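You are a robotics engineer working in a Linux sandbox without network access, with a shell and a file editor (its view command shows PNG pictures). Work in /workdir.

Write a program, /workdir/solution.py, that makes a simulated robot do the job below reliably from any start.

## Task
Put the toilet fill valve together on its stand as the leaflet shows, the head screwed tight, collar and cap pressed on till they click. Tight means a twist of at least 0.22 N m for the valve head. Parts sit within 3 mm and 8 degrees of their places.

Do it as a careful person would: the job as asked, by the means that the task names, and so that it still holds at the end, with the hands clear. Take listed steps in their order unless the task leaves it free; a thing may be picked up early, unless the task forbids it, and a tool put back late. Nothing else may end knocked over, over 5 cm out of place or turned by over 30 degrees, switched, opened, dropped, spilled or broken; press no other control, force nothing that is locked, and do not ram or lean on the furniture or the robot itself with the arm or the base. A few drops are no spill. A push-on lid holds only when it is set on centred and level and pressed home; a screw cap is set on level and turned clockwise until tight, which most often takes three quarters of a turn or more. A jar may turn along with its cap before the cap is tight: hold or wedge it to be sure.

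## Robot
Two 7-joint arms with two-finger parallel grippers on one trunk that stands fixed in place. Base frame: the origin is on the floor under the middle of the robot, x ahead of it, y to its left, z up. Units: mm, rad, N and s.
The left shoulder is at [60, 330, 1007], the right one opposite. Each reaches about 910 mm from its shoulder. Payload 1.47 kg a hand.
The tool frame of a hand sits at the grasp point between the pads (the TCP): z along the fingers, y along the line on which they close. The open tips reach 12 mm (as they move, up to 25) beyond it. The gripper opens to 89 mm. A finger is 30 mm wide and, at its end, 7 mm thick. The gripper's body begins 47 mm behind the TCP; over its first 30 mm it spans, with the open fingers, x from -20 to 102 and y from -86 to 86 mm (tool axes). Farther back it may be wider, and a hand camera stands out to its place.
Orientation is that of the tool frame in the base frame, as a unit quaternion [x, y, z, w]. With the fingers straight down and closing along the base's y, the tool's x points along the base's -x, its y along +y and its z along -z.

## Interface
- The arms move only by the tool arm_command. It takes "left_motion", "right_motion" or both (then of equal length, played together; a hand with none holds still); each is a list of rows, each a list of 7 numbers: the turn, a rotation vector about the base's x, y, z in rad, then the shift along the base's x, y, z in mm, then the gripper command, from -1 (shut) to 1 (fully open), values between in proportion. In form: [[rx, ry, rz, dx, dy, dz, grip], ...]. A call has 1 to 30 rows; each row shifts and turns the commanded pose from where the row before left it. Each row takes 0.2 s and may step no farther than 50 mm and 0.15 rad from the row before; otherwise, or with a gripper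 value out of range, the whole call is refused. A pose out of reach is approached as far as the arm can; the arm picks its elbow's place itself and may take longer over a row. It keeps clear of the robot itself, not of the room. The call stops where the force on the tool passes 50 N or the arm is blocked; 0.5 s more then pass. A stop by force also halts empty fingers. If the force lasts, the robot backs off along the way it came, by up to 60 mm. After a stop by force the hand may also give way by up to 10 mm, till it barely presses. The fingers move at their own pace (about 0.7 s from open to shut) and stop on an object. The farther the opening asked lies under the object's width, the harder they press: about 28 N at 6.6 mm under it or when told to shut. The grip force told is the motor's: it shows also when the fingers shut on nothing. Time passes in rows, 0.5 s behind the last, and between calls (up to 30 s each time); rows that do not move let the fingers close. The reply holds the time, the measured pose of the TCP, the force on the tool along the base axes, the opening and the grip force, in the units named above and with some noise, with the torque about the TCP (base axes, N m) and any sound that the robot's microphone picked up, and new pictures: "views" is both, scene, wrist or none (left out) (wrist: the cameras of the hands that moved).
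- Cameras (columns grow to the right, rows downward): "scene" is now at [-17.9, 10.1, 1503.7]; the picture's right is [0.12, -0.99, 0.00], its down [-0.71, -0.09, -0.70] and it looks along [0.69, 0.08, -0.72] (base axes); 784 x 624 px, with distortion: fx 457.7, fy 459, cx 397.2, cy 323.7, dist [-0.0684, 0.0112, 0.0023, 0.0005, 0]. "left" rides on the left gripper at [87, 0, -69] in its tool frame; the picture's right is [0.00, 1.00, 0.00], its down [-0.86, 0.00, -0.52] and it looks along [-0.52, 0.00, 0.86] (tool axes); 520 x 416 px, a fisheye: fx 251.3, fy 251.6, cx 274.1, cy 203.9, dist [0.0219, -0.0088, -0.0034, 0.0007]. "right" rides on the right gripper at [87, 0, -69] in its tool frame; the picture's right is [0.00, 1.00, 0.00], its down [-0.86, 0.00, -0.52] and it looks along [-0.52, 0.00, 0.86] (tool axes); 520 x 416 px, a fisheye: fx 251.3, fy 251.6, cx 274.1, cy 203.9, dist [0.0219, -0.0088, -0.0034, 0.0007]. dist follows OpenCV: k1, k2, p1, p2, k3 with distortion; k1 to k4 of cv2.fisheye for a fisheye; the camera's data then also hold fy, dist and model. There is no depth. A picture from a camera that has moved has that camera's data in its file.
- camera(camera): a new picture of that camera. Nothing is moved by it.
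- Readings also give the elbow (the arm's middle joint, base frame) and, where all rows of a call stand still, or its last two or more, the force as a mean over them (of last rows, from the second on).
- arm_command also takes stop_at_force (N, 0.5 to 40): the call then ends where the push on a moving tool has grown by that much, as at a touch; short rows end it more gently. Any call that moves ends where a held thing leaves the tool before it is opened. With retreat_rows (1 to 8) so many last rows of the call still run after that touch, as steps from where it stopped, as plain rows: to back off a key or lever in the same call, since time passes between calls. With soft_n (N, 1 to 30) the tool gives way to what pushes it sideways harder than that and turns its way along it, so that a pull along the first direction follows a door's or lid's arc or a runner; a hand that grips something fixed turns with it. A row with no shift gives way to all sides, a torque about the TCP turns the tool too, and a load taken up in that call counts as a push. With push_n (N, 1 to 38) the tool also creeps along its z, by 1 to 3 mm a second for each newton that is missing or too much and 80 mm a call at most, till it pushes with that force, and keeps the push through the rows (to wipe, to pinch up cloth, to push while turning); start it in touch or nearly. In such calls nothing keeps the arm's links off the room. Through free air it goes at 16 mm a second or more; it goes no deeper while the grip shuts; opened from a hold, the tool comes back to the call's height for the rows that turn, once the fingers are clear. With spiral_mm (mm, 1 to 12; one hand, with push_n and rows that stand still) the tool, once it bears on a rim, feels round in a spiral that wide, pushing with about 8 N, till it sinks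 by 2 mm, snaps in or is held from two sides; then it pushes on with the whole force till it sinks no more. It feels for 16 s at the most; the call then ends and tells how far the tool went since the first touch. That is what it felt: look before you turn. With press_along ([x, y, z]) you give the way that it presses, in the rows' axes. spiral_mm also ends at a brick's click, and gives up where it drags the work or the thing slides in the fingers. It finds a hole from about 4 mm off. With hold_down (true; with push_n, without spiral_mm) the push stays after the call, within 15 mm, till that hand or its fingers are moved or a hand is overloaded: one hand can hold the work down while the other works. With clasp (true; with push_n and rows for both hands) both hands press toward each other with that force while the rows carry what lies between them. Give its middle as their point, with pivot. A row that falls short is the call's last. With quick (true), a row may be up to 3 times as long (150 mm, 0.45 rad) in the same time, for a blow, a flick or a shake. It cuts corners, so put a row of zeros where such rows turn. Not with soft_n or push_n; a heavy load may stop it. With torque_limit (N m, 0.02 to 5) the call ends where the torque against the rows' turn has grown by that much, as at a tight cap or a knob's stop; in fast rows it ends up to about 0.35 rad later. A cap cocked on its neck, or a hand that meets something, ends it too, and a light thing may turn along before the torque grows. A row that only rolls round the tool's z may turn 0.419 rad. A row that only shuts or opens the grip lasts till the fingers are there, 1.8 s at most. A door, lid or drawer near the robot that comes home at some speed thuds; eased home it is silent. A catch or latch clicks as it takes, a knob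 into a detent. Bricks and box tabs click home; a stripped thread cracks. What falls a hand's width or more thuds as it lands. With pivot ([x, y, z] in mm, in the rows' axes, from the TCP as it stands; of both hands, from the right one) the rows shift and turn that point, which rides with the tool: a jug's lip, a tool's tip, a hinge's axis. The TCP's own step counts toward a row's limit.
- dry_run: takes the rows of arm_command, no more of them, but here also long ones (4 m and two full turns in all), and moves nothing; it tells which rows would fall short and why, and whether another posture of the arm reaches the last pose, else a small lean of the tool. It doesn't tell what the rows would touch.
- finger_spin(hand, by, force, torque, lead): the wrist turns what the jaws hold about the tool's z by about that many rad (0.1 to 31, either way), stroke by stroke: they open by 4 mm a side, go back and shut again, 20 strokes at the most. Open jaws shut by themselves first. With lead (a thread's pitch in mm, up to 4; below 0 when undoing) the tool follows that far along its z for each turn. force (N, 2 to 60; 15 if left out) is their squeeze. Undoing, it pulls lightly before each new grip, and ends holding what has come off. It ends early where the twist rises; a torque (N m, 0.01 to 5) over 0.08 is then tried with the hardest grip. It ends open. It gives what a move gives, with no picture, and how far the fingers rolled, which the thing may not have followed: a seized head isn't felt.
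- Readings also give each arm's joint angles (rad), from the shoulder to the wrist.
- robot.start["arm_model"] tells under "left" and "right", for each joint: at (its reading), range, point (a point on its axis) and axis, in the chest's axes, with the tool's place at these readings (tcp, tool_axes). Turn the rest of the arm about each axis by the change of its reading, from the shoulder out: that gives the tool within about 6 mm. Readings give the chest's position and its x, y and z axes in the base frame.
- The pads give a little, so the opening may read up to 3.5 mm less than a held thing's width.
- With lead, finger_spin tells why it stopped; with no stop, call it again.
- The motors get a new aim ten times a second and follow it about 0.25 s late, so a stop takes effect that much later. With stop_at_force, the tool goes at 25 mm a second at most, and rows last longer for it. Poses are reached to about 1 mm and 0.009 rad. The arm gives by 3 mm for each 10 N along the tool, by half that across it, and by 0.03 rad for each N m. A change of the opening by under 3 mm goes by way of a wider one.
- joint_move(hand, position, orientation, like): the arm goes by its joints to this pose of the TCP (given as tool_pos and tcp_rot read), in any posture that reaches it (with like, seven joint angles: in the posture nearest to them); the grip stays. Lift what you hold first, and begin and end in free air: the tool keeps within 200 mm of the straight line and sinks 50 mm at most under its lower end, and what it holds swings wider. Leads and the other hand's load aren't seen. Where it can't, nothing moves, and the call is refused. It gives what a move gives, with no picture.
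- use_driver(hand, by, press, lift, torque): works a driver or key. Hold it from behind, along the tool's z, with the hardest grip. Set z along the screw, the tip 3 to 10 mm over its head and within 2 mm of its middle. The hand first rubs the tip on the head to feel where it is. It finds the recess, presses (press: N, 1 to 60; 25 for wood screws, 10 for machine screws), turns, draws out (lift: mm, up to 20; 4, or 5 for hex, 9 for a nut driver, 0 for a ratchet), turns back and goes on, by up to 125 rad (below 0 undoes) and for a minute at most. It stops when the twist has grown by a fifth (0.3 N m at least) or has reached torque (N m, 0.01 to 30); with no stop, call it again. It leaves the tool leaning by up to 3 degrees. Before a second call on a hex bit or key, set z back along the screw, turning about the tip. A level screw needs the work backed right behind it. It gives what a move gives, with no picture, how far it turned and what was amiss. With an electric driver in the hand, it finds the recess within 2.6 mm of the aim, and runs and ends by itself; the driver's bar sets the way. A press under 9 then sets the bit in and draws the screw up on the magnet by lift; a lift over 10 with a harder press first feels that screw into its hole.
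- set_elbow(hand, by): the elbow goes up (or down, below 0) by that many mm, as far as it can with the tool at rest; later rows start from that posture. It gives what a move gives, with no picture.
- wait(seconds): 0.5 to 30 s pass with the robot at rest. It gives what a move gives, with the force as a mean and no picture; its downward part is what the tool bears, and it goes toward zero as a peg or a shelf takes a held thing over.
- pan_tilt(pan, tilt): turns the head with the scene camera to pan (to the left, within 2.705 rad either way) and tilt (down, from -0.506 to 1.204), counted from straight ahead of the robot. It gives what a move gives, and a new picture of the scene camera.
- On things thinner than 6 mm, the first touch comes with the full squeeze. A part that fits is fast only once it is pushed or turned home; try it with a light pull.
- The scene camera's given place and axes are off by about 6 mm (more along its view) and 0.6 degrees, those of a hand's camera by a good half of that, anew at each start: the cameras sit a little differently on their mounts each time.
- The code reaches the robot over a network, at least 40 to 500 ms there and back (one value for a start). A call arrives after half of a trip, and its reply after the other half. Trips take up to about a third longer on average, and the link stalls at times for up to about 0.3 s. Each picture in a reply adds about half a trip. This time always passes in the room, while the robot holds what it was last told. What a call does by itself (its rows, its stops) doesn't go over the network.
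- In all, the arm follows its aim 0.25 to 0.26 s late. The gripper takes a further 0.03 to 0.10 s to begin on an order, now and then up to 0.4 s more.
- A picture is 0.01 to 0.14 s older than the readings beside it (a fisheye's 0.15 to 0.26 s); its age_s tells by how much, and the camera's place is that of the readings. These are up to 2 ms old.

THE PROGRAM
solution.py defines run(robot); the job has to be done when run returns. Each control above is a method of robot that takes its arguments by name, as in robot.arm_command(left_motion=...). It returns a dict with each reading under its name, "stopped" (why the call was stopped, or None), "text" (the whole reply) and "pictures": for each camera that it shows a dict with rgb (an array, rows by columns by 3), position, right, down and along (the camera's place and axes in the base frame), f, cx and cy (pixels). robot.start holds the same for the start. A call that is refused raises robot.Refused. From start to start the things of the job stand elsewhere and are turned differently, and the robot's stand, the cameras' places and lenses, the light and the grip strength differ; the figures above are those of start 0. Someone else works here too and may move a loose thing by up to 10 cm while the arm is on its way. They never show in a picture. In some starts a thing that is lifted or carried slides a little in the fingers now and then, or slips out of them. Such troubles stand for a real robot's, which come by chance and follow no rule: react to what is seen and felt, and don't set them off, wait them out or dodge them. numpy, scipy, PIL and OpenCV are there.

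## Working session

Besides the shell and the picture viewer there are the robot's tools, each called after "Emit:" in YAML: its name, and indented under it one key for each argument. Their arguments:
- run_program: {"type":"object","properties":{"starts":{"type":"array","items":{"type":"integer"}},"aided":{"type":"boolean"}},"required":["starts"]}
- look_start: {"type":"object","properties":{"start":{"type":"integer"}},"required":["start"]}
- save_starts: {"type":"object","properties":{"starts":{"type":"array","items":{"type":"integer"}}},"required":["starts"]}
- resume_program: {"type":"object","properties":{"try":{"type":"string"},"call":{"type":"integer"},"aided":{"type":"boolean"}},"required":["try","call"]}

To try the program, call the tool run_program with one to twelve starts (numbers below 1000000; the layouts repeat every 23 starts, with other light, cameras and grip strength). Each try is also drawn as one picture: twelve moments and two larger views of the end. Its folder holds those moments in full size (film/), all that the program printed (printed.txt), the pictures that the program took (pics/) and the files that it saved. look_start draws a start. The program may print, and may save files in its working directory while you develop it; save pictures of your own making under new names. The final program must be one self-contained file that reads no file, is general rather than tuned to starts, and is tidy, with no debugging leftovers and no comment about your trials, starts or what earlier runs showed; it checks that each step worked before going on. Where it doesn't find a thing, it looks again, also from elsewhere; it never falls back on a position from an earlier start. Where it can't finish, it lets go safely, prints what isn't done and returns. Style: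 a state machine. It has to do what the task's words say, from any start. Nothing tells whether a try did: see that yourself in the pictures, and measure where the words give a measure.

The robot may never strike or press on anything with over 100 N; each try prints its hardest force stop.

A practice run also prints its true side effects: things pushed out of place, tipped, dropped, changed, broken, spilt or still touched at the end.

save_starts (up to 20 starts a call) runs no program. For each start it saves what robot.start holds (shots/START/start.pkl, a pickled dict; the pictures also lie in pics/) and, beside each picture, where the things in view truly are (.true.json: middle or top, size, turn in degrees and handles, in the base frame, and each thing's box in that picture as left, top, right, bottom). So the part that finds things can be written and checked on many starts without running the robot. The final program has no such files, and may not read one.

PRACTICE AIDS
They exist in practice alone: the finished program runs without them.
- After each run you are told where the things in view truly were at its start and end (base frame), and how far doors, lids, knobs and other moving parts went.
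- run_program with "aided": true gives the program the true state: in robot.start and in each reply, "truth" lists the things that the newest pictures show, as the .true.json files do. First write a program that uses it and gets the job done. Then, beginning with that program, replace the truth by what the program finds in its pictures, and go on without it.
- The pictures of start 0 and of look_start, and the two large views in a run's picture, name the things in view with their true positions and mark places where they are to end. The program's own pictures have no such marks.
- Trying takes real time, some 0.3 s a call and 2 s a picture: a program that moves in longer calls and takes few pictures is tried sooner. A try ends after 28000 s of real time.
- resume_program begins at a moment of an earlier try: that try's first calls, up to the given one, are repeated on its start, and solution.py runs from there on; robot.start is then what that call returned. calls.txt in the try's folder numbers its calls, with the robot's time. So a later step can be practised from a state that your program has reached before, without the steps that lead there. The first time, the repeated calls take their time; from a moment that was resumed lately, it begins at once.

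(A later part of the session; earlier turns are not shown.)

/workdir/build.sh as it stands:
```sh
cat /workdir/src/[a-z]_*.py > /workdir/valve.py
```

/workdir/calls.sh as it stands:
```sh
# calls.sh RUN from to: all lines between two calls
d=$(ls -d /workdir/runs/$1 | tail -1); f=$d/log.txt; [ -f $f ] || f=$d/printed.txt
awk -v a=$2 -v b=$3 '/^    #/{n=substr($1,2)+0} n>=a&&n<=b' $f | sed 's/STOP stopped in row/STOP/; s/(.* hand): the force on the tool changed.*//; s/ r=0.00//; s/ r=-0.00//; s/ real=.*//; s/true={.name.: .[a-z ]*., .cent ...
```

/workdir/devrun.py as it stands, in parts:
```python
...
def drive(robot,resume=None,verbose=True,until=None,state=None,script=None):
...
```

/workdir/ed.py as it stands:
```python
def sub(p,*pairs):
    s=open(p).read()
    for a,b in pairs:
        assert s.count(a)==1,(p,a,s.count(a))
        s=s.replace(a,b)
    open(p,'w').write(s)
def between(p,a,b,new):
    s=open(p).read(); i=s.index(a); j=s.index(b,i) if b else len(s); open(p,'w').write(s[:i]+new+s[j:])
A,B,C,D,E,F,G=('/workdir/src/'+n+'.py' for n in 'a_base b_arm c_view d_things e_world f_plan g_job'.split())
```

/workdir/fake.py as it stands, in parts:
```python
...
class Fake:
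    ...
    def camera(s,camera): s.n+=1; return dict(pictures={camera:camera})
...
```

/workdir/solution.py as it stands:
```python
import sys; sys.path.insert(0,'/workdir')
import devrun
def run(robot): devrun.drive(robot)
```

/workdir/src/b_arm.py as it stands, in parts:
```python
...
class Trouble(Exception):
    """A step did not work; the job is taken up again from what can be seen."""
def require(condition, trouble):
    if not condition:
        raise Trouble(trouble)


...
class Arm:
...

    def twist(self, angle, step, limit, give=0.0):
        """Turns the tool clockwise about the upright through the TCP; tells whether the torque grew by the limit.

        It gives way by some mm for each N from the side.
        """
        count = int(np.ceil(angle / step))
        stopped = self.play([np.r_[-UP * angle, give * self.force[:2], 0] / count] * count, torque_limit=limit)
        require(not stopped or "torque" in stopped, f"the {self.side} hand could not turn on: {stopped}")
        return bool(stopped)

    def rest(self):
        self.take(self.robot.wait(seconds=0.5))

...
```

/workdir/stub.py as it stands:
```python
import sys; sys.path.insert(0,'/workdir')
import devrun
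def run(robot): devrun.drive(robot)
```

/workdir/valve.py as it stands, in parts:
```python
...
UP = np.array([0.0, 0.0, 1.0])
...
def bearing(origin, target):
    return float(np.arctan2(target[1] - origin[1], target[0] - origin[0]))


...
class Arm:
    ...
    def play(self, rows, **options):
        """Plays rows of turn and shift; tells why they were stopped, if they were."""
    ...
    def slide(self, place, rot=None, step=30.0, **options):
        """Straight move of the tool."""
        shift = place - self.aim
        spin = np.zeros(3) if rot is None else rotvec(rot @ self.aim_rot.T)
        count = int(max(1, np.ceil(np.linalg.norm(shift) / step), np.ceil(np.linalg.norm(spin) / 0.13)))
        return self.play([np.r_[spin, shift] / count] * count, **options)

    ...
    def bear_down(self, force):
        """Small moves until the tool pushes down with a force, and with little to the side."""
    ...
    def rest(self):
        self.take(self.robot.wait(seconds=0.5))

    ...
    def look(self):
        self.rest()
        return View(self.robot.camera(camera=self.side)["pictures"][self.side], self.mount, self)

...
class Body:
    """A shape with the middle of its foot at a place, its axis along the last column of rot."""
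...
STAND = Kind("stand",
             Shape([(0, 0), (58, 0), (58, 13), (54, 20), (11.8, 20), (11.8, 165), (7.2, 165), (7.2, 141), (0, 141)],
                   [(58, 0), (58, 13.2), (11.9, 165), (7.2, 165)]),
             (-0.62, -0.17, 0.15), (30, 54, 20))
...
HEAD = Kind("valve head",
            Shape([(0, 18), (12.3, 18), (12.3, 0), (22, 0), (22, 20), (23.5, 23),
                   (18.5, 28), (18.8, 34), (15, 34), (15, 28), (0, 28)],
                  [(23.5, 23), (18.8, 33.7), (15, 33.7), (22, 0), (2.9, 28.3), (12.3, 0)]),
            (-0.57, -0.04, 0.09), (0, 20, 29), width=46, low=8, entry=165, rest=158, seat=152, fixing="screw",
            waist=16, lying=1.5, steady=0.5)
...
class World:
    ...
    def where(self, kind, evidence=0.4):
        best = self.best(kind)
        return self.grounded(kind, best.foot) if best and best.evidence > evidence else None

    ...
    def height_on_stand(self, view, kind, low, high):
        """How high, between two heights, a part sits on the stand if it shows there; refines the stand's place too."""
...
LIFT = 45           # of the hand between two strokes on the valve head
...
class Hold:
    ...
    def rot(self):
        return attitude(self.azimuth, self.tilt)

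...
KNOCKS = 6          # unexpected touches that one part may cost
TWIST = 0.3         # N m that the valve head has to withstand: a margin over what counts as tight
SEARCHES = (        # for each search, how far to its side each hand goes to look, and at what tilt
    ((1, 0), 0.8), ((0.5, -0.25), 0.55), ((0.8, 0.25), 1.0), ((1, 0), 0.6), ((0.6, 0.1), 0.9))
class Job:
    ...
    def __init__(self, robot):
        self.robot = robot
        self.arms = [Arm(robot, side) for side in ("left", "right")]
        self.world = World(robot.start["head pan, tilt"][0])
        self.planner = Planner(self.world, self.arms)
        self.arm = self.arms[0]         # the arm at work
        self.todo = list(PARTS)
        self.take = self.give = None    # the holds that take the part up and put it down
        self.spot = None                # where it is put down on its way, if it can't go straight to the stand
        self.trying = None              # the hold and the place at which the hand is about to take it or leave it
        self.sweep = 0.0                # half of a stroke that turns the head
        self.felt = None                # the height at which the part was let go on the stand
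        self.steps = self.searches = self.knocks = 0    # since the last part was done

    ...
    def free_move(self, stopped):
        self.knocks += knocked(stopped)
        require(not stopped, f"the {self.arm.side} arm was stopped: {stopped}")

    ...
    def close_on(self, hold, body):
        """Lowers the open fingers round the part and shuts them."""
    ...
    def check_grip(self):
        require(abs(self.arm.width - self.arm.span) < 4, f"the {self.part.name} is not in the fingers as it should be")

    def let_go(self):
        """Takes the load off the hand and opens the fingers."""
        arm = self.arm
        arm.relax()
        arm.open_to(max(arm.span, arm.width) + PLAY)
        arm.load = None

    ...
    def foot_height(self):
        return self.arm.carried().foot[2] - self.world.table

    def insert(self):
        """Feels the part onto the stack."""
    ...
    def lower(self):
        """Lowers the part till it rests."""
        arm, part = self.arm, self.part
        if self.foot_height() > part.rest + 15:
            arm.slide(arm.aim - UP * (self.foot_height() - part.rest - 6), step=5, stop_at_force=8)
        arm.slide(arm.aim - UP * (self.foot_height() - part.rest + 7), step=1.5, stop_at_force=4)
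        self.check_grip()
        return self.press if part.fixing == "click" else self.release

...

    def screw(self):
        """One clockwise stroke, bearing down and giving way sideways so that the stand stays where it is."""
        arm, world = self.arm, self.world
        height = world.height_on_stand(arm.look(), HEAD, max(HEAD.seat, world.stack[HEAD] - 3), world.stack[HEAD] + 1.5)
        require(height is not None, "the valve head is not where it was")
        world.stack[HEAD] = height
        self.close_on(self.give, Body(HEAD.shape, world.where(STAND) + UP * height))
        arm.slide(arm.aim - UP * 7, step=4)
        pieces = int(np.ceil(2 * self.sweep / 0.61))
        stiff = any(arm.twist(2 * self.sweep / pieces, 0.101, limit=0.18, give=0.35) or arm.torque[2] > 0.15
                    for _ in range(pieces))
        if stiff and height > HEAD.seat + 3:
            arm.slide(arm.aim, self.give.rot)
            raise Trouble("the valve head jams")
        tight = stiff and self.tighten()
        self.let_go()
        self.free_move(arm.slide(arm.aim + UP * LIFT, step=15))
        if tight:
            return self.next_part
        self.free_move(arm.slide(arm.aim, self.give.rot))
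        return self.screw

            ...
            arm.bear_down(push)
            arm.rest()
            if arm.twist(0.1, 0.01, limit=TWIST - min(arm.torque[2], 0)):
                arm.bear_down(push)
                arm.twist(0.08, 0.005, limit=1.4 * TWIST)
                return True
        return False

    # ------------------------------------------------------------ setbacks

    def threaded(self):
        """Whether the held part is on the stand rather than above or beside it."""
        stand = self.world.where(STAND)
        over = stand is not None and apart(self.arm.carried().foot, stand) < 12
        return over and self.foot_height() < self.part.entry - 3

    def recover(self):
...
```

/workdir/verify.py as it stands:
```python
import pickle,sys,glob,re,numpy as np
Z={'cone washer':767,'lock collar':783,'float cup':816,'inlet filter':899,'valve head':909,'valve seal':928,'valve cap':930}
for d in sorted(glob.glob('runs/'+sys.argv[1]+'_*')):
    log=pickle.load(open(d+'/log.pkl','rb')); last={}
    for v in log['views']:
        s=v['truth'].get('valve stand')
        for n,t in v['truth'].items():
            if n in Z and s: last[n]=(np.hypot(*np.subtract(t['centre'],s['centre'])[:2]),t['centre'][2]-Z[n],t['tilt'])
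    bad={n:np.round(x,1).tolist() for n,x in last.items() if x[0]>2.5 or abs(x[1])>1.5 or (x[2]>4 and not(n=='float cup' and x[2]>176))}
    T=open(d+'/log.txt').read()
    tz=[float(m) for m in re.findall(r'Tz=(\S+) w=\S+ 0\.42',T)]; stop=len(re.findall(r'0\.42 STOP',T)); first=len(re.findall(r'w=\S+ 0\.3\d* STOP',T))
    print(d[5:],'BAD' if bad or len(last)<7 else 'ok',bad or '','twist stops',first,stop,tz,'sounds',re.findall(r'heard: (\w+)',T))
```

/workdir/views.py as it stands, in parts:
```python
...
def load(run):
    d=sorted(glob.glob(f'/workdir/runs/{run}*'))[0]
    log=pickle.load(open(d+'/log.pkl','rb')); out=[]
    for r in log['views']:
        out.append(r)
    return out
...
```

```bash
cd /workdir; sh calls.sh 043_start315 60 110 190
```

```text
 #61 115 r a d=[ 0. 0. 30.] p=[663.6, -44.8, 978.7] F=[0.5, 0.8, 0.4] Tz=0.0 w=88.6 
 #62 117 r j d=[0 0 0] p=[818.0, -84.1, 979.7] F=[0.0, 0.5, -0.4] Tz=-0.02 w=88.6 [0.323, 0.792, -0.014, 1.1, 0.019, 0.651, -0.014]
 #63 120 r a d=[ 0. 0. -40.] p=[818.3, -82.9, 939.7] F=[-0.1, -0.2, 0.4] Tz=0.0 w=88.6 6 
 #64 120 r a d=[0. 0. 0.] p=[818.3, -83.0, 939.7] F=[-0.18, -0.01, -0.45] Tz=0.0 w=88.6 
 #65 122 r w d=[0 0 0] p=[818.3, -83.0, 939.7] F=[-0.02, -0.06, 0.2] Tz=0.04 w=88.6 
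 observe stand*:1.5/1 washer*:2.0/1 collar*:2.0/2 cup:2.0/6 filter:2.0/4 head:2.0/7 seal*:2.0/2 cap:2.0/1 holder:2.0/4
 plan cone washer right tilt=0.6 az=0.31->0.53 cost=-0.3+0.5 spot=[578.59 -28.47 739.29]
== grasp [cone washer] call 66 t=122
 #67 130 r a d=[-2. -3.7 0. ] p=[816.4, -86.8, 939.3] F=[-0.5, -0.7, 0.3] Tz=0.01 w=88.6 
 #68 131 r a d=[0. 0. 0.] p=[816.3, -86.8, 939.6] F=[0.13, 0.07, 0.19] Tz=-0.02 w=56.7 
 #69 137 r a d=[ 0. 0. -132.1] p=[815.6, -86.8, 806.0] F=[0.6, 0.4, 0.1] Tz=0.01 w=56.7 5 
 #70 138 r w d=[0 0 0] p=[815.7, -86.8, 806.4] F=[-0.01, 0.09, -0.13] Tz=0.0 w=56.7 
 observe washer*:2.0/1
 #72 140 r a d=[ 0.6 -0.4 0. ] p=[816.9, -86.8, 805.7] F=[0.6, 0.7, 0.0] Tz=0.0 w=56.7 
 #73 142 r a d=[ 0. 0. -37.] p=[817.5, -85.6, 769.1] F=[0.1, -0.7, -0.9] Tz=0.05 w=56.7 4 
 #74 143 r a d=[-0.7 -1.2 0.1] p=[816.5, -87.1, 769.6] F=[0.9, 0.7, -0.4] Tz=-0.03 w=56.7 
 #75 145 r a d=[0. 0. 0.] p=[816.6, -87.2, 769.5] F=[-0.02, -0.16, 0.14] Tz=0.0 w=43.3 
 #76 147 r a d=[ 0. 0. 50.] p=[816.4, -88.7, 818.6] F=[-0.1, -0.5, -0.4] Tz=-0.01 w=43.3 
== set_down [cone washer] call 76 t=147
 #77 149 r a d=[ 0. 0. 129.] p=[815.6, -89.1, 949.5] F=[0.3, 0.2, 0.4] Tz=0.0 w=43.3 
 #78 151 r j d=[0 0 0] p=[578.3, -28.6, 949.2] F=[-0.3, -0.1, -0.4] Tz=-0.04 w=43.3 [0.454, 0.148, 0.072, 2.178, -0.03, 0.218, 0.024]
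 #79 155 r a d=[ 0. 0. -120.1] p=[578.9, -28.2, 883.9] F=[-0.4, 0.1, -0.4] Tz=-0.01 w=0.0 6 heard: thud STOP 16 (right hand): the held thing left the tool; the comm 
Setback: the right arm was stopped: stopped in row 16 (right hand): the held thing left the tool; the commanded pose is now the measured one.
== recover [cone washer] call 79 t=155
 #80 156 r w d=[0 0 0] p=[578.9, -28.2, 883.9] F=[0.06, -0.1, -0.36] Tz=0.0 w=0.0 
 #81 157 r a d=[0. 0. 0.] p=[578.9, -28.2, 883.9] F=[0.01, -0.3, -0.03] Tz=-0.01 w=0.0 
 #82 158 r a d=[0. 0. 0.] p=[578.9, -28.2, 883.9] F=[0.23, 0.02, -0.03] Tz=-0.02 w=0.0 
 #83 159 r a d=[0. 0. 0.] p=[578.9, -28.2, 883.9] F=[0.09, 0.24, 0.19] Tz=0.01 w=57.4 
 #84 162 r a d=[ 0. 0. 95.4] p=[578.1, -28.7, 979.4] F=[-0.1, -0.1, 0.2] Tz=0.0 w=57.4 
== review [cone washer] call 84 t=162
 #85 164 r j d=[0 0 0] p=[598.7, -78.0, 950.5] F=[-0.2, -0.1, 1.4] Tz=0.0 w=57.4 [0.438, 0.269, -0.002, 2.447, -0.002, -0.67, 0.002]
 #86 165 r a d=[0. 0. 0.] p=[598.8, -78.2, 950.5] F=[0.06, -0.01, -0.01] Tz=0.04 w=88.8 
 #87 166 r w d=[0 0 0] p=[598.8, -78.2, 950.5] F=[0.24, 0.03, -0.12] Tz=-0.01 w=88.8 
 [truth] moved cone washer [817.0, -87.0, 747.0] -> [578.0, -28.0, 747.0] tilt 0
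 observe stand*:2.0/1
== inspect [cone washer] call 88 t=166
 #89 168 r w d=[0 0 0] p=[598.8, -78.2, 950.5] F=[-0.21, 0.14, -0.26] Tz=0.02 w=88.8 
 height_on_stand cone washer None stand err=[-1.1 -0.3 -0.2] tilt=0 true=[578.0, -28.0, 747.0] tilt 0
 observe stand*:2.0/1 washer*:0.9/2 collar*:2.0/2 cup*:2.0/1 filter:2.0/4 head:2.0/7 seal*:2.0/1 cap*:2.0/2 holder:2.0/4
== choose [cone washer] call 90 t=168
 plan cone washer left tilt=1.1 az=-0.60->-0.51 cost=0.2+0.0 spot=None
== approach [cone washer] call 90 t=168
 #91 180 r j d=[0 0 0] p=[479.3, -330.7, 1257.2] F=[0.5, 0.5, 0.1] Tz=0.01 w=88.8 [0.012, -0.55, -0.007, 1.953, -0.01, 1.134, 0.005]
 #92 183 l j d=[0 0 0] p=[567.2, -21.3, 949.0] F=[0.3, 1.0, -0.3] Tz=0.04 w=88.9 [0.555, 0.325, 0.059, 2.365, 0.021, -0.646, -0.028]
 #93 184 l a d=[ 0. 0. -10.] p=[567.2, -21.0, 939.2] F=[-1.1, 0.4, 0.5] Tz=0.0 w=88.9 6 
 #94 185 l a d=[0. 0. 0.] p=[567.2, -20.9, 939.5] F=[-0.11, 0.09, -0.22] Tz=0.03 w=88.9 
 #95 186 l w d=[0 0 0] p=[567.2, -20.9, 939.4] F=[0.14, 0.0, -0.01] Tz=0.0 w=88.9 
 observe stand*:2.0/0 washer*:1.9/1 collar:2.0/2 cup:2.0/1 filter*:2.0/1 head*:2.0/1 seal:2.0/1 cap*:2.0/1 holder*:2.0/2
 plan cone washer left tilt=1.1 az=-0.60->-0.51 cost=-0.3+0.0 spot=None
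== grasp [cone washer] call 96 t=186
 #97 192 l a d=[1.6 0.2 0. ] p=[569.0, -19.9, 939.3] F=[-0.7, 0.6, 0.3] Tz=0.02 w=88.9 
 #98 194 l a d=[0. 0. 0.] p=[568.7, -20.9, 939.0] F=[0.39, -0.22, -0.03] Tz=-0.04 w=57.1 
 #99 200 l a d=[ 0. 0. -136.] p=[569.1, -20.9, 802.1] F=[0.2, 0.3, 0.7] Tz=-0.05 w=57.1 5 
 #100 201 l w d=[0 0 0] p=[569.0, -20.9, 802.3] F=[0.14, -0.17, 0.04] Tz=0.04 w=57.1 
 observe washer*:2.0/1
 #102 207 l a d=[-0. -0.2 0. ] p=[569.0, -20.9, 802.2] F=[0.0, 0.2, -0.6] Tz=0.03 w=57.1 
 #103 210 l a d=[ 0. 0. -37.] p=[569.1, -20.9, 764.5] F=[0.4, 0.5, -0.6] Tz=-0.01 w=57.1 4 
 #104 211 l a d=[0. 0. 0.] p=[569.2, -20.9, 764.7] F=[-0.11, 0.01, -0.1] Tz=0.0 w=43.5 
 #105 213 l a d=[ 0. 0. 50.] p=[568.2, -21.2, 815.5] F=[-0.1, -0.3, 0.0] Tz=0.02 w=43.5 
== offer [cone washer] call 105 t=213
 #106 214 l j d=[0 0 0] p=[601.7, -64.2, 816.3] F=[0.4, -0.3, -0.1] Tz=-0.02 w=43.5 [0.611, 0.815, 0.024, 2.056, 0.014, -0.829, -0.021]
 #107 216 l a d=[ 0. 0. 134.] p=[600.3, -63.1, 950.0] F=[0.9, -0.6, -0.2] Tz=-0.01 w=43.5 
 #108 218 l w d=[0 0 0] p=[600.6, -63.1, 950.9] F=[0.07, -0.21, -0.24] Tz=0.01 w=43.5 
 fit_held shift=[0.09 0.25 0.47] lean=0.3 support=0.65 err=[ 0.6 0.6 -0. ] tilt=0
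 locate shift=[ 0.49 -0.14 0. ] support=0.90 err=[ 0.3 0.1 -0.2] tilt=0
== insert [cone washer] call 109 t=218
 #110 220 l a d=[89.6 38.5 0. ] r=0.12 p=[693.2, -26.1, 951.2] F=[0.2, 0.4, -0.4] Tz=0.01 w=43.5 
```

```bash
cd /workdir; cat turns.py; for d in runs/04[013]_*; do awk -v d=$d '/^== /{st=$2" "$3" "$4} /heard: thud/{print d, st, $1}' $d/log.txt; done; echo; for d in runs/04[013]_*; do awk -v d=$d '/^== /{st=$2; w=$3" "$4} st=="lower"&&/ 8 +STOP/{print d, w, $0}' $d/log.txt | cut -c1-150; done; python3 - <<'EOF'
import pickle,sys
sys.path.insert(0,'/workdir')
log=pickle.load(open('runs/043_start306/log.pkl','rb'))
for v in log['views']:
    if 230<v['n']<380 and 'valve head' in v['truth']: print(v['n'],v['state'],v['truth']['valve head']['centre'],v['truth']['valve head'].get('yaw',v['truth']['valve head']), v['truth']['valve stand'].get('yaw'))
EOF
```

```text
import pickle,sys,glob,numpy as np
for d in sorted(glob.glob('runs/'+sys.argv[1]+'_*')):
    try: log=pickle.load(open(d+'/log.pkl','rb'))
    except Exception: continue
    out=[];first=None
    for v in log['views']:
        t=v['truth'].get('valve stand')
        if not t: continue
        key=[k for k in t if 'turn' in k or 'yaw' in k][0]
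        cur=np.array([*t['centre'][:2],t[key]])
        if first is None: first=last=cur
        if np.abs(cur-last).max()>1.5: out.append(f"{v['state'][:4]}{v['n']}:{(cur-first).astype(int).tolist()}".replace(' ','')); last=cur
    print(d[5:],*out)
runs/040_start76 offer [cone washer] #75
runs/041_start84 set_down [valve seal] #435
runs/043_start304 release [cone washer] #83
runs/043_start315 set_down [cone washer] #79

runs/040_start57 [cone washer]     #85 163 l a d=[   0.     0.  -133.9] r=0.00 p=[665.0, -45.9, 871.0] F=[0.0, 0.5, 0.1] Tz=-0.01 w=43.6 8 STOP stoppe
runs/040_start65 [cone washer]     #83 134 r a d=[   0.     0.  -134.5] r=0.00 p=[561.2, -441.0, 917.9] F=[-2.1, 1.0, 0.0] Tz=0.0 w=43.7 8 STOP stoppe
runs/040_start70 [cone washer]     #80 136 l a d=[   0.     0.  -133.7] r=0.00 p=[715.2, -121.4, 836.5] F=[0.7, -0.2, -0.2] Tz=-0.02 w=43.7 8 STOP sto
runs/040_start76 [cone washer]     #153 282 r a d=[   0.     0.  -132.9] r=0.00 p=[694.4, 67.9, 832.7] F=[0.6, -0.3, -0.6] Tz=0.0 w=42.6 8 STOP stoppe
runs/041_start81 [cone washer]     #86 144 r a d=[   0.     0.  -134.4] r=0.00 p=[660.0, -156.3, 921.7] F=[-0.6, -1.5, 0.6] Tz=-0.02 w=44.1 8 STOP sto
runs/041_start84 [cone washer]     #118 211 l a d=[   0.    0. -134.] r=0.00 p=[642.6, 78.0, 888.9] F=[0.2, -1.0, 0.0] Tz=-0.03 w=44.0 8 STOP stopped 
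runs/041_start91 [cone washer]     #77 137 r a d=[   0.     0.  -134.9] r=0.00 p=[690.1, 47.7, 903.3] F=[-0.8, 0.2, -1.9] Tz=0.03 w=44.0 8 STOP stoppe
runs/041_start91 [float cup]     #147 257 r a d=[   0.    0. -108.] r=0.00 p=[692.1, 49.0, 924.4] F=[1.4, 1.0, -2.4] Tz=0.02 w=53.3 8 STOP stopped in 
runs/043_start304 [cone washer]     #80 134 r a d=[   0.     0.  -133.1] r=0.00 p=[650.1, -20.2, 900.7] F=[1.5, 0.8, -1.1] Tz=0.03 w=42.9 8 STOP stopp
runs/043_start306 [cone washer]     #84 145 r a d=[   0.     0.  -135.5] r=0.00 p=[694.4, 68.2, 923.7] F=[-1.9, -1.6, 0.8] Tz=-0.01 w=44.3 8 STOP stop
runs/043_start309 [cone washer]     #81 153 l a d=[   0.     0.  -134.2] r=0.00 p=[569.3, -218.9, 808.6] F=[0.0, -0.2, 0.6] Tz=0.0 w=42.3 8 STOP stopp
242 screw [704.0, 74.0, 914.0] 99.0 -85.0
258 screw [704.0, 74.0, 913.0] -62.0 -85.0
273 screw [704.0, 74.0, 912.0] 138.0 -85.0
290 screw [705.0, 74.0, 911.0] -23.0 -85.0
306 screw [705.0, 74.0, 910.0] 177.0 -85.0
322 screw [705.0, 74.0, 909.0] 17.0 -85.0
357 approach [706.0, 75.0, 909.0] -133.0 -85.0
362 grasp [706.0, 75.0, 909.0] -133.0 -85.0
372 offer [706.0, 75.0, 909.0] -133.0 -85.0
374 offer [706.0, 75.0, 909.0] -133.0 -85.0
```

```bash
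cd /workdir; export OMP_NUM_THREADS=1; python3 - <<'EOF'
from ed import *
sub(G,('''        """Lowers the part till it rests."""
        arm, part = self.arm, self.part
        if self.foot_height() > part.rest + 15:
            arm.slide(arm.aim - UP * (self.foot_height() - part.rest - 6), step=5, stop_at_force=8)
''','''        """Lowers the part till it rests; where it rubs on the tube, it goes on from where it has stopped."""
        arm, part, before = self.arm, self.part, np.inf
        while part.rest + 15 < self.foot_height() < before - 1:
            before = self.foot_height()
            arm.slide(arm.aim - UP * (before - part.rest - 6), step=5, stop_at_force=8)
            self.check_grip()
'''))
EOF
sh build.sh; grep -h "^== next_part .valve head" runs/043_start30[469]/log.txt
cat > exp_undo.py <<'EOF'
"""development experiment: how much twist it takes to undo the head"""
import sys; sys.path.insert(0,'/workdir')
import devrun
from valve import *
def script(job,spy):
    arm,world=job.arm,job.world
    def angles():
        arm.look(); h,s=spy.fresh['valve head'],spy.fresh['valve stand']; return h['yaw'],s['yaw'],h['centre']
    print('ANG',angles())
    hold=replace(job.give,azimuth=bearing((0,0),arm.aim_rot[:,0]))
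    world.height_on_stand(arm.look(), HEAD, HEAD.seat, HEAD.seat+2)
    job.close_on(hold,Body(HEAD.shape,world.where(STAND)+UP*HEAD.seat))
    for limit in (0.1,0.14,0.18,0.22,0.26,0.3,0.34,0.38,0.42):
        arm.bear_down(10); arm.rest(); t0=arm.torque[2]
        stopped=arm.play([np.r_[UP*0.01,0,0,0]]*15,torque_limit=float(max(limit+t0,0.03)))
        print('UNDO',limit,'from',t0,'stopped' if stopped else 'FREE','then',arm.torque[2],angles())
        if not stopped: break
def make(run,call): return lambda robot:(devrun.drive(robot,resume=(run,call),script=script),print(''.join(l for l in open('log.txt') if l[:3] in('ANG','UND','Tra'))))
EOF
echo "import sys; sys.path.insert(0,'/workdir')
import exp_undo
run=exp_undo.make('043_start306',$(grep -h '^== next_part .valve head' runs/043_start306/log.txt | awk '{print $6}'))" > solution.py; cat solution.py; grep -n "^35[0-3] " runs/043_start306/calls.txt
```

```text
== next_part [valve head] call 338 t=535 real=610 cpu=47
== next_part [valve head] call 351 t=576 real=630 cpu=48
== next_part [valve head] call 344 t=619 real=658 cpu=43
import sys; sys.path.insert(0,'/workdir')
import exp_undo
run=exp_undo.make('043_start306',351)
350:350 575.3 s arm_command
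351:351 576.5 s arm_command
352:352 578.6 s arm_command
353:353 581.8 s joint_move
```

Emit:
resume_program:
  try: "043_start306"
  call: 351
  aided: true

```text
start 306: the program ran to its end; ended at 624 s after 42 calls; force stops 0; side effects: fv head is still touched; picture: runs/044_start306/film.png
truly, at the start (base frame, mm): valve stand middle [704.0, 74.0, 822.0], turned -84.0 degrees; cone washer middle [597.0, 47.0, 747.0], turned 95.0 degrees; float cup middle [638.0, 212.0, 765.0], turned -87.0 degrees; inlet filter middle [669.0, -170.0, 755.0], turned 89.0 degrees; valve seal middle [552.0, 222.0, 749.0], turned 35.0 degrees; lock collar middle [549.0, 117.0, 748.0], turned -108.0 degrees; valve head middle [719.0, -280.0, 757.0], turned -128.0 degrees; valve cap middle [876.0, -90.0, 754.0], turned -175.0 degrees; filter holder middle [595.0, -65.0, 748.0], turned -90.0 degrees
truly, at the end (base frame, mm): valve stand middle [706.0, 75.0, 822.0], turned -85.0 degrees; cone washer middle [706.0, 75.0, 767.0], turned 101.0 degrees; float cup middle [706.0, 75.0, 816.0], turned -99.0 degrees; valve seal middle [552.0, 222.0, 749.0], turned 35.0 degrees; valve head middle [706.0, 75.0, 909.0], turned -124.0 degrees; valve cap middle [876.0, -90.0, 754.0], turned -175.0 degrees; filter holder middle [595.0, -65.0, 748.0], turned -90.0 degrees; leaflet middle [881.0, 325.0, 873.0], turned -90.0 degrees
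{}
ANG (-133.0, -85.0, [706.0, 75.0, 909.0])
UNDO 0.1 from -0.03 stopped then 0.06 (-133.0, -85.0, [706.0, 75.0, 909.0])
UNDO 0.14 from -0.01 stopped then 0.15 (-133.0, -85.0, [706.0, 75.0, 909.0])
UNDO 0.18 from 0.04 stopped then 0.21 (-133.0, -85.0, [706.0, 75.0, 909.0])
UNDO 0.22 from -0.01 stopped then 0.14 (-132.0, -85.0, [706.0, 75.0, 909.0])
UNDO 0.26 from 0.04 FREE then -0.03 (-124.0, -85.0, [706.0, 75.0, 909.0])
```

```bash
cd /workdir; cat > exp_undo.py <<'EOF'
"""development experiment: how much twist it takes to undo the head"""
import sys; sys.path.insert(0,'/workdir')
import devrun
from valve import *
def script(job,spy):
    arm,world=job.arm,job.world
    def angles():
        arm.robot.camera(camera=arm.side); h,s=spy.fresh['valve head'],spy.fresh['valve stand']; return f"h{h['yaw']:.0f} s{s['yaw']:.0f}"
    def yaw(): return np.degrees(bearing((0,0),arm.rot[:,0]))
    hold=replace(job.give,azimuth=bearing((0,0),arm.aim_rot[:,0]))
    world.height_on_stand(arm.look(), HEAD, HEAD.seat, HEAD.seat+2)
    job.close_on(hold,Body(HEAD.shape,world.where(STAND)+UP*HEAD.seat))
    def sweep(sign,n,push,step=0.008,until=9):
        arm.bear_down(push); out=[]
        for i in range(n):
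            arm.play([np.r_[-UP*sign*step,0.15*arm.force[:2],0]])
            out.append(f"{yaw():.1f}:{arm.torque[2]:.2f}"+(f"[{angles()} F{arm.force[2]:.0f}]" if i%3==2 else ''))
            if arm.torque[2]*sign>until: break
        print('UND' ,'tighten' if sign>0 else 'undo',push,*out,angles())
    print('ANG',angles(),yaw())
    sweep(-1,15,10)
    sweep(1,30,10)
    sweep(-1,21,10)
    sweep(1,36,20)
    sweep(-1,27,20)
def make(run,call): return lambda robot:(devrun.drive(robot,resume=(run,call),script=script),print(''.join(l for l in open('log.txt') if l[:3] in('ANG','UND','Tra'))))
EOF
```

```text
(no output)
```

Emit:
resume_program:
  try: "043_start306"
  call: 351
  aided: true

```text
start 306: the program ran to its end; ended at 725 s after 200 calls; force stops 0; side effects: fv head is still touched; picture: runs/045_start306/film.png
truly, at the start (base frame, mm): valve stand middle [704.0, 74.0, 822.0], turned -84.0 degrees; cone washer middle [597.0, 47.0, 747.0], turned 95.0 degrees; float cup middle [638.0, 212.0, 765.0], turned -87.0 degrees; inlet filter middle [669.0, -170.0, 755.0], turned 89.0 degrees; valve seal middle [552.0, 222.0, 749.0], turned 35.0 degrees; lock collar middle [549.0, 117.0, 748.0], turned -108.0 degrees; valve head middle [719.0, -280.0, 757.0], turned -128.0 degrees; valve cap middle [876.0, -90.0, 754.0], turned -175.0 degrees; filter holder middle [595.0, -65.0, 748.0], turned -90.0 degrees
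truly, at the end (base frame, mm): valve stand middle [706.0, 75.0, 822.0], turned -85.0 degrees; cone washer middle [706.0, 75.0, 767.0], turned 101.0 degrees; float cup middle [706.0, 75.0, 816.0], turned -99.0 degrees; valve seal middle [552.0, 222.0, 749.0], turned 35.0 degrees; valve head middle [706.0, 75.0, 909.0], turned -133.0 degrees; valve cap middle [876.0, -90.0, 754.0], turned -175.0 degrees; filter holder middle [595.0, -65.0, 748.0], turned -90.0 degrees; leaflet middle [881.0, 325.0, 873.0], turned -90.0 degrees
{}
ANG h-133 s-85 -95.95648459643724
UND undo 10 -96.0:-0.23 -95.7:-0.15 -95.0:-0.20[h-132 s-85 F8] -94.5:-0.19 -94.4:-0.12 -94.1:-0.26[h-131 s-85 F8] -93.6:-0.10 -92.8:-0.17 -92.6:-0.04[h-130 s-85 F8] -91.7:-0.11 -91.3:-0.07 -90.9:-0.11[h-128 s-85 F9] -90.4:-0.09 -90.0:-0.07 -89.5:-0.07[h-127 s-85 F8] h-127 s-85
UND tighten 10 -89.5:-0.05 -89.7:0.06 -90.0:0.09[h-127 s-85 F8] -90.9:0.12 -91.0:0.14 -91.8:0.18[h-129 s-85 F8] -92.1:0.12 -92.7:0.17 -92.9:0.14[h-130 s-85 F9] -93.1:0.15 -93.7:0.23 -94.2:0.19[h-131 s-85 F10] -94.6:0.16 -95.1:0.23 -95.6:0.23[h-132 s-85 F8] -96.1:0.29 -96.4:0.15 -96.9:0.26[h-133 s-85 F8] -97.4:0.26 -97.9:0.28 -98.3:0.30[h-134 s-85 F10] -98.7:0.27 -99.2:0.32 -99.7:0.34[h-134 s-85 F10] -100.2:0.31 -100.5:0.31 -100.9:0.37[h-135 s-85 F11] -101.2:0.34 -101.6:0.34 -102.2:0.32[h-136 s-85 F10] h-136 s-85
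UND undo 10 -102.6:0.19 -102.4:-0.10 -102.1:-0.23[h-136 s-85 F10] -101.9:-0.25 -101.2:-0.31 -100.9:-0.26[h-135 s-85 F10] -100.5:-0.24 -99.9:-0.20 -99.5:-0.21[h-133 s-85 F10] -99.1:-0.15 -98.5:-0.25 -98.1:-0.16[h-132 s-85 F10] -97.7:-0.15 -97.3:-0.19 -96.3:-0.21[h-130 s-85 F11] -95.9:-0.16 -95.7:-0.02 -95.4:-0.07[h-129 s-85 F9] -94.8:-0.13 -94.4:-0.12 -94.0:-0.12[h-128 s-85 F8] h-128 s-85
UND tighten 20 -93.8:0.07 -94.0:0.05 -94.5:0.13[h-128 s-85 F17] -94.8:0.15 -95.4:0.18 -96.1:0.22[h-130 s-85 F16] -96.3:0.18 -96.8:0.28 -97.0:0.14[h-131 s-85 F17] -97.4:0.26 -98.0:0.27 -98.5:0.21[h-132 s-85 F18] -99.0:0.26 -99.4:0.28 -99.8:0.31[h-133 s-85 F17] -100.3:0.29 -100.7:0.30 -101.1:0.30[h-134 s-85 F18] -101.6:0.26 -102.0:0.31 -102.3:0.30[h-135 s-85 F16] -102.7:0.31 -103.4:0.35 -103.8:0.31[h-135 s-85 F16] -104.3:0.28 -104.5:0.33 -105.1:0.38[h-136 s-85 F16] -105.5:0.38 -105.9:0.39 -106.4:0.40[h-137 s-85 F16] -106.9:0.33 -107.2:0.41 -107.7:0.39[h-138 s-85 F15] -108.4:0.40 -108.7:0.34 -109.0:0.38[h-139 s-85 F17] h-139 s-85
UND undo 20 -109.4:0.16 -109.0:0.01 -109.0:-0.09[h-139 s-85 F19] -108.3:-0.09 -108.0:-0.16 -107.6:-0.19[h-139 s-85 F17] -107.2:-0.18 -106.8:-0.18 -106.5:-0.18[h-138 s-85 F18] -105.9:-0.18 -105.5:-0.19 -105.1:-0.21[h-138 s-85 F19] -104.3:-0.27 -104.1:-0.17 -103.8:-0.18[h-137 s-85 F17] -103.2:-0.27 -102.8:-0.19 -102.3:-0.27[h-136 s-85 F15] -101.8:-0.18 -101.6:-0.23 -101.1:-0.28[h-135 s-85 F16] -100.3:-0.32 -100.1:-0.14 -99.4:-0.34[h-134 s-85 F15] -98.9:-0.23 -98.7:-0.16 -98.3:-0.21[h-133 s-85 F14] h-133 s-85
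```

```bash
cd /workdir; python3 - <<'EOF'
s=open('exp_undo.py').read()
a=s.index("    sweep(-1,15,10)"); b=s.index("def make")
s=s[:a]+"    sweep(1,75,11,0.012)\n    print('UND heard',arm.heard)\n    sweep(-1,45,8,0.012)\n"+s[b:]
open('exp_undo.py','w').write(s)
EOF
```

```text
(no output)
```

Emit:
resume_program:
  try: "043_start306"
  call: 351
  aided: true

```text
start 306: the program ran to its end; ended at 718 s after 185 calls; force stops 0; side effects: fv head is still touched; picture: runs/046_start306/film.png
truly, at the start (base frame, mm): valve stand middle [704.0, 74.0, 822.0], turned -84.0 degrees; cone washer middle [597.0, 47.0, 747.0], turned 95.0 degrees; float cup middle [638.0, 212.0, 765.0], turned -87.0 degrees; inlet filter middle [669.0, -170.0, 755.0], turned 89.0 degrees; valve seal middle [552.0, 222.0, 749.0], turned 35.0 degrees; lock collar middle [549.0, 117.0, 748.0], turned -108.0 degrees; valve head middle [719.0, -280.0, 757.0], turned -128.0 degrees; valve cap middle [876.0, -90.0, 754.0], turned -175.0 degrees; filter holder middle [595.0, -65.0, 748.0], turned -90.0 degrees
truly, at the end (base frame, mm): valve stand middle [692.0, 72.0, 822.0], turned -105.0 degrees; cone washer middle [692.0, 71.0, 767.0], turned 82.0 degrees; float cup middle [692.0, 71.0, 816.0], turned -119.0 degrees; valve seal middle [552.0, 222.0, 749.0], turned 35.0 degrees; valve head middle [692.0, 72.0, 909.0], turned -140.0 degrees; valve cap middle [876.0, -90.0, 754.0], turned -175.0 degrees; filter holder middle [595.0, -65.0, 748.0], turned -90.0 degrees; leaflet middle [881.0, 325.0, 873.0], turned -90.0 degrees
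{}
ANG h-133 s-85 -96.11180220952942
UND tighten 11 -96.5:0.13 -97.1:0.25 -97.6:0.23[h-134 s-85 F11] -98.3:0.32 -98.8:0.33 -99.6:0.35[h-135 s-85 F10] -100.3:0.34 -100.8:0.36 -101.6:0.36[h-136 s-85 F9] -102.4:0.36 -102.7:0.31 -103.6:0.38[h-137 s-86 F8] -104.6:0.31 -104.8:0.36 -105.5:0.40[h-139 s-87 F11] -106.3:0.38 -106.9:0.41 -107.9:0.37[h-141 s-88 F10] -108.2:0.38 -108.9:0.35 -109.6:0.37[h-142 s-89 F9] -110.7:0.40 -111.2:0.44 -111.9:0.38[h-144 s-90 F9] -112.6:0.39 -113.3:0.38 -114.0:0.41[h-146 s-91 F7] -114.8:0.33 -115.8:0.18 -116.2:0.25[h-148 s-93 F9] -117.0:0.22 -117.4:0.32 -118.6:0.09[h-150 s-95 F9] -119.4:0.04 -119.9:0.20 -120.0:0.39[h-151 s-96 F9] -120.2:0.22 -121.5:0.08 -121.6:0.08[h-153 s-98 F10] -121.7:0.09 -121.9:0.10 -122.3:0.26[h-154 s-98 F10] -123.1:0.12 -123.2:0.14 -123.3:0.36[h-154 s-99 F10] -124.3:0.28 -124.5:0.27 -125.0:0.22[h-156 s-100 F11] -125.7:0.15 -126.3:0.13 -126.9:0.24[h-157 s-102 F11] -126.9:0.20 -127.4:0.25 -127.4:0.26[h-158 s-102 F11] -128.4:0.31 -129.1:0.08 -129.1:0.05[h-160 s-104 F10] -130.0:0.08 -130.0:0.15 -130.2:0.12[h-160 s-105 F13] -131.1:0.32 -131.2:0.19 -131.8:0.15[h-162 s-106 F13] -131.9:0.13 -132.4:0.23 -132.4:0.23[h-162 s-107 F14] -133.1:0.32 -133.5:0.36 -134.1:0.27[h-163 s-107 F13] -134.7:0.33 -135.3:0.32 -135.4:0.28[h-164 s-108 F13] -136.1:0.19 -136.1:0.21 -136.6:0.32[h-165 s-109 F14] h-165 s-109
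UND heard 
UND undo 8 -136.8:-0.13 -136.2:-0.32 -135.6:-0.31[h-165 s-110 F7] -135.1:-0.31 -134.4:-0.30 -133.5:-0.35[h-164 s-110 F9] -133.0:-0.33 -132.4:-0.30 -131.2:-0.31[h-163 s-109 F8] -130.5:-0.24 -130.0:-0.35 -129.0:-0.08[h-162 s-109 F7] -128.8:-0.23 -128.1:-0.30 -127.3:-0.36[h-160 s-108 F8] -126.6:-0.26 -126.0:-0.29 -125.4:-0.26[h-159 s-107 F8] -124.2:-0.09 -123.7:-0.25 -123.1:-0.32[h-157 s-106 F6] -122.3:-0.18 -121.5:-0.17 -120.7:-0.25[h-154 s-105 F8] -120.4:-0.16 -119.7:-0.27 -119.0:-0.18[h-153 s-105 F6] -118.1:-0.24 -117.4:-0.24 -116.7:-0.18[h-151 s-105 F9] -116.2:-0.19 -115.3:-0.12 -114.5:-0.12[h-148 s-105 F7] -113.9:-0.17 -113.1:-0.09 -112.4:-0.13[h-146 s-105 F10] -111.7:-0.10 -111.0:-0.07 -110.2:-0.06[h-144 s-105 F7] -109.5:-0.06 -108.8:-0.04 -108.3:0.00[h-142 s-105 F6] -107.4:-0.02 -107.0:-0.01 -106.3:0.00[h-140 s-105 F6] h-140 s-105
```

```bash
cd /workdir; export OMP_NUM_THREADS=1; python3 - <<'EOF'
import re,glob,numpy as np
for d in sorted(glob.glob('runs/043_*')):
    T=open(d+'/log.txt').read(); o=[]
    for s in 'lr':
        v=[float(m) for m in re.findall(r'\d+ '+s+r' [wa] .* Tz=(\S+) w=(?:8[89]|5[2-9]|6)',T)]
        o.append(f"{s} {np.mean(v):+.3f}±{np.std(v):.3f}")
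    print(d[9:],*o,end=' | ')
from ed import *
between(B,"    def twist(","    def rest(",'''    def twist(self, angle, give, **options):
        """Turns the tool clockwise about the upright through the TCP; tells whether a torque limit stopped it.

        It gives way by some mm for each N from the side.
        """
        count = int(np.ceil(angle / 0.101))
        stopped = self.play([np.r_[-UP * angle, give * self.force[:2], 0] / count] * count, **options)
        require(not stopped or "torque" in stopped, f"the {self.side} hand could not turn on: {stopped}")
        return bool(stopped)

''')
between(G,"    def screw(","    # ------------------------------------------------------------ setbacks",'''    def take_head(self):
        """Looks whether the head is still where it was, and shuts the fingers on it."""
        world, last = self.world, self.world.stack[HEAD]
        height = world.height_on_stand(self.arm.look(), HEAD, max(HEAD.seat, last - 3), last + 1.5)
        require(height is not None, "the valve head is not where it was")
        world.stack[HEAD] = height
        self.close_on(self.give, Body(HEAD.shape, world.where(STAND) + UP * height))

    def leave_head(self):
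        """Opens the fingers, lifts them and turns them back."""
        self.let_go()
        self.free_move(self.arm.slide(self.arm.aim + UP * LIFT, step=15))
        self.free_move(self.arm.slide(self.arm.aim, self.give.rot))

    def screw(self):
        """One clockwise stroke, bearing down and giving way sideways so that the stand stays where it is."""
        arm, pieces = self.arm, int(np.ceil(2 * self.sweep / 0.61))
        self.take_head()
        arm.slide(arm.aim - UP * 7, step=4)
        stiff = any(arm.twist(2 * self.sweep / pieces, 0.35, torque_limit=0.18) or arm.torque[2] > 0.15
                    for _ in range(pieces))
        if stiff and self.world.stack[HEAD] > HEAD.seat + 3:
            arm.slide(arm.aim, self.give.rot)
            raise Trouble("the valve head jams")
        self.leave_head()
        return self.tighten if stiff else self.screw

    def tighten(self):
        """Turns the head on till it is tight; if the stand or the fingers slip before that, again with another push."""
        if not self.pushes:
            return self.finish
        self.take_head()
        self.arm.bear_down(self.pushes[0])
        twist = self.wind_up()
        self.leave_head()
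        if twist > TIGHT:
            print(f"The valve head has taken a twist of {twist:.2f} N m.")
            return self.next_part
        if twist < LOOSE:
            return self.screw
        self.pushes.pop(0)
        return self.tighten

    def wind_up(self):
        """Turns in small steps till the twist at rest is ample or grows no more; tells the most that it lastingly was."""
        readings, lasting = [0.0] * 3, [0.0]
        for _ in range(int(min(2 * self.sweep, 0.6) / NUDGE)):
            self.arm.twist(NUDGE, 0.15)
            readings.append(self.arm.torque[2])
            lasting.append(np.mean(readings[-4:]))
            if lasting[-1] > AMPLE or np.argmax(lasting) < len(lasting) - 12:
                break
        return max(lasting)

''')
sub(G,('''TWIST = 0.3         # N m that the valve head has to withstand: a margin over what counts as tight
''','''LOOSE, TIGHT, AMPLE = 0.12, 0.28, 0.35      # N m on the valve head: still running, surely over the 0.22 asked for, and the aim
NUDGE = 0.012       # rad by which it is turned between two readings of that twist
'''),
('''        self.felt = None                # the height''','''        self.pushes = [14, 19, 10, 16]  # with which to keep the stand from turning along, still to be tried
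        self.felt = None                # the height'''))
EOF
sh build.sh; python3 -c "import valve"; cp stub.py solution.py; grep -n "torque\|turned" fake.py | cut -c1-220
```

```text
start304 l +0.001±0.023 r +0.001±0.020 | start305 l -0.002±0.020 r +0.000±0.019 | start306 l -0.001±0.020 r +0.006±0.022 | start307 l -0.001±0.021 r -0.004±0.019 | start308 l -0.002±0.019 r -0.001±0.020 | start309 l -0.003±0.019 r +0.002±0.021 | start310 l -0.000±0.022 r -0.004±0.020 | start311 l +0.007±0.018 r -0.002±0.019 | start312 l -0.000±0.024 r -0.001±0.019 | start313 l +0.001±0.018 r +0.000±0.020 | start314 l -0.001±0.019 r +0.001±0.023 | start315 l +0.001±0.019 r +0.000±0.019 | 11:        s.pose={k:(0,0) for k in THINGS}; s.rot45=layout in(14,19); s.on={}; s.held=None; s.turned=0; s.heard=''; s.moves=moves; s.drops=drops; s.notes=[]; s.n=0
21:            r.update({side+'_tool_pos':a['p'],side+'_tcp_rot':Rotation.from_matrix(a['R']).as_quat(),side+'_joint angles':a['q'],side+'_grip_width':a['w'],side+'_force':UP*a['F'],side+'_wrist_torque':np.zeros(3)})
60:    def arm_command(s,stop_at_force=None,torque_limit=None,**kw):
73:                    s.turned=min(19,s.turned-row[2]); s.on[k]=158-6*s.turned/19
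74:                    if torque_limit and s.turned>=19: stopped='torque'
```

```bash
cd /workdir; export OMP_NUM_THREADS=1; python3 - <<'EOF'
from ed import *
sub(G,('''LOOSE, TIGHT, AMPLE = 0.12, 0.28, 0.35      # N m on the valve head: still running, surely over the 0.22 asked for, and the aim
NUDGE = 0.012       # rad by which it is turned between two readings of that twist
''','''LOOSE = 0.12        # N m under which the valve head has not reached its seat
AMPLE = 0.35        # N m to which it is tightened: well over the 0.22 that are asked for
NUDGE = 0.012       # rad by which it is turned between two readings of that twist
GOES = (            # at tightening it: the push that keeps the stand still, and the twist that will do if something slips
    (14, 0.29), (19, 0.27), (10, 0.25), (16, 0.23))
'''),
('''        self.pushes = [14, 19, 10, 16]  # with which to keep the stand from turning along, still to be tried
''','''        self.goes = list(GOES)          # that are left for tightening it
'''),
('''        if not self.pushes:
            return self.finish
        self.take_head()
        self.arm.bear_down(self.pushes[0])
        twist = self.wind_up()
        self.leave_head()
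        if twist > TIGHT:
''','''        push, enough = self.goes[0]
        self.take_head()
        self.arm.bear_down(push)
        twist = self.wind_up()
        self.leave_head()
        if twist > enough:
'''),
('''        if twist < LOOSE:
            return self.screw
        self.pushes.pop(0)
        return self.tighten
''','''        if twist < LOOSE:
            return self.screw
        self.goes.pop(0)
        return self.tighten if self.goes else self.finish
'''))
sub('fake.py',("side+'_wrist_torque':np.zeros(3)","side+'_wrist_torque':UP*max(0,s.turned-19)*1.6*bool(s.held)"),
("s.turned=min(19,s.turned-row[2]); s.on[k]=158-6*s.turned/19","s.turned=min(19.3,s.turned-row[2]); s.on[k]=158-6*min(s.turned,19)/19"))
sub('verify.py',("""    tz=[float(m) for m in re.findall(r'Tz=(\\S+) w=\\S+ 0\\.42',T)]; stop=len(re.findall(r'0\\.42 STOP',T)); first=len(re.findall(r'w=\\S+ 0\\.3\\d* STOP',T))
""","""    ramps=[' '.join(f"{float(m)*100:.0f}" for m in re.findall(r'r=-0.01 .* Tz=(\\S+) w=4',part.split('\\n== ')[0])) for part in T.split('== tighten')[1:]]
"""),("'twist stops',first,stop,tz,","re.findall(r'twist of (\\S+)',T),ramps,"))
EOF
sh build.sh; python3 fake.py 1 0 0 3 | tail -22 | cut -c1-120
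```

```text
choose valve seal right [708.   -30.   971.86] [708. -30. 740.] []
approach valve seal right [708.   -30.   971.86] [708. -30. 740.] []
grasp valve seal right [ 561.6  -297.79  940.  ] [708. -30. 740.] []
offer valve seal right [ 561.6  -297.79  822.48] [708. -30. 740.] []
insert valve seal right [ 675.99 -130.17  978.18] [708. -30. 740.] []
lower valve seal right [696.73 -35.21 952.98] [708. -30. 740.] []
release valve seal right [696.73 -35.21 952.48] [708. -30. 740.] []
inspect valve seal right [605.97 -77.2  978.18] [708. -30. 740.] []
next_part valve seal right [605.97 -77.2  978.18] [708. -30. 740.] []
choose valve cap right [605.97 -77.2  978.18] [708. -30. 740.] []
approach valve cap right [605.97 -77.2  978.18] [708. -30. 740.] []
grasp valve cap right [ 744.56 -191.11  940.  ] [708. -30. 740.] []
offer valve cap right [ 744.56 -191.11  822.08] [708. -30. 740.] []
insert valve cap right [ 677.61 -129.44  977.78] [708. -30. 740.] []
lower valve cap right [698.33 -34.47 952.58] [708. -30. 740.] []
press valve cap right [698.33 -34.47 949.08] [708. -30. 740.] []
release valve cap right [698.33 -34.47 935.51] [708. -30. 740.] []
inspect valve cap right [607.57 -76.46 977.78] [708. -30. 740.] []
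next_part valve cap right [607.57 -76.46 977.78] [708. -30. 740.] []
finish  right [607.57 -76.46 977.78] [708. -30. 740.] []
The fill valve is put together.
(3, 103) ok   steps=79 calls=455 elbow=-420   
```

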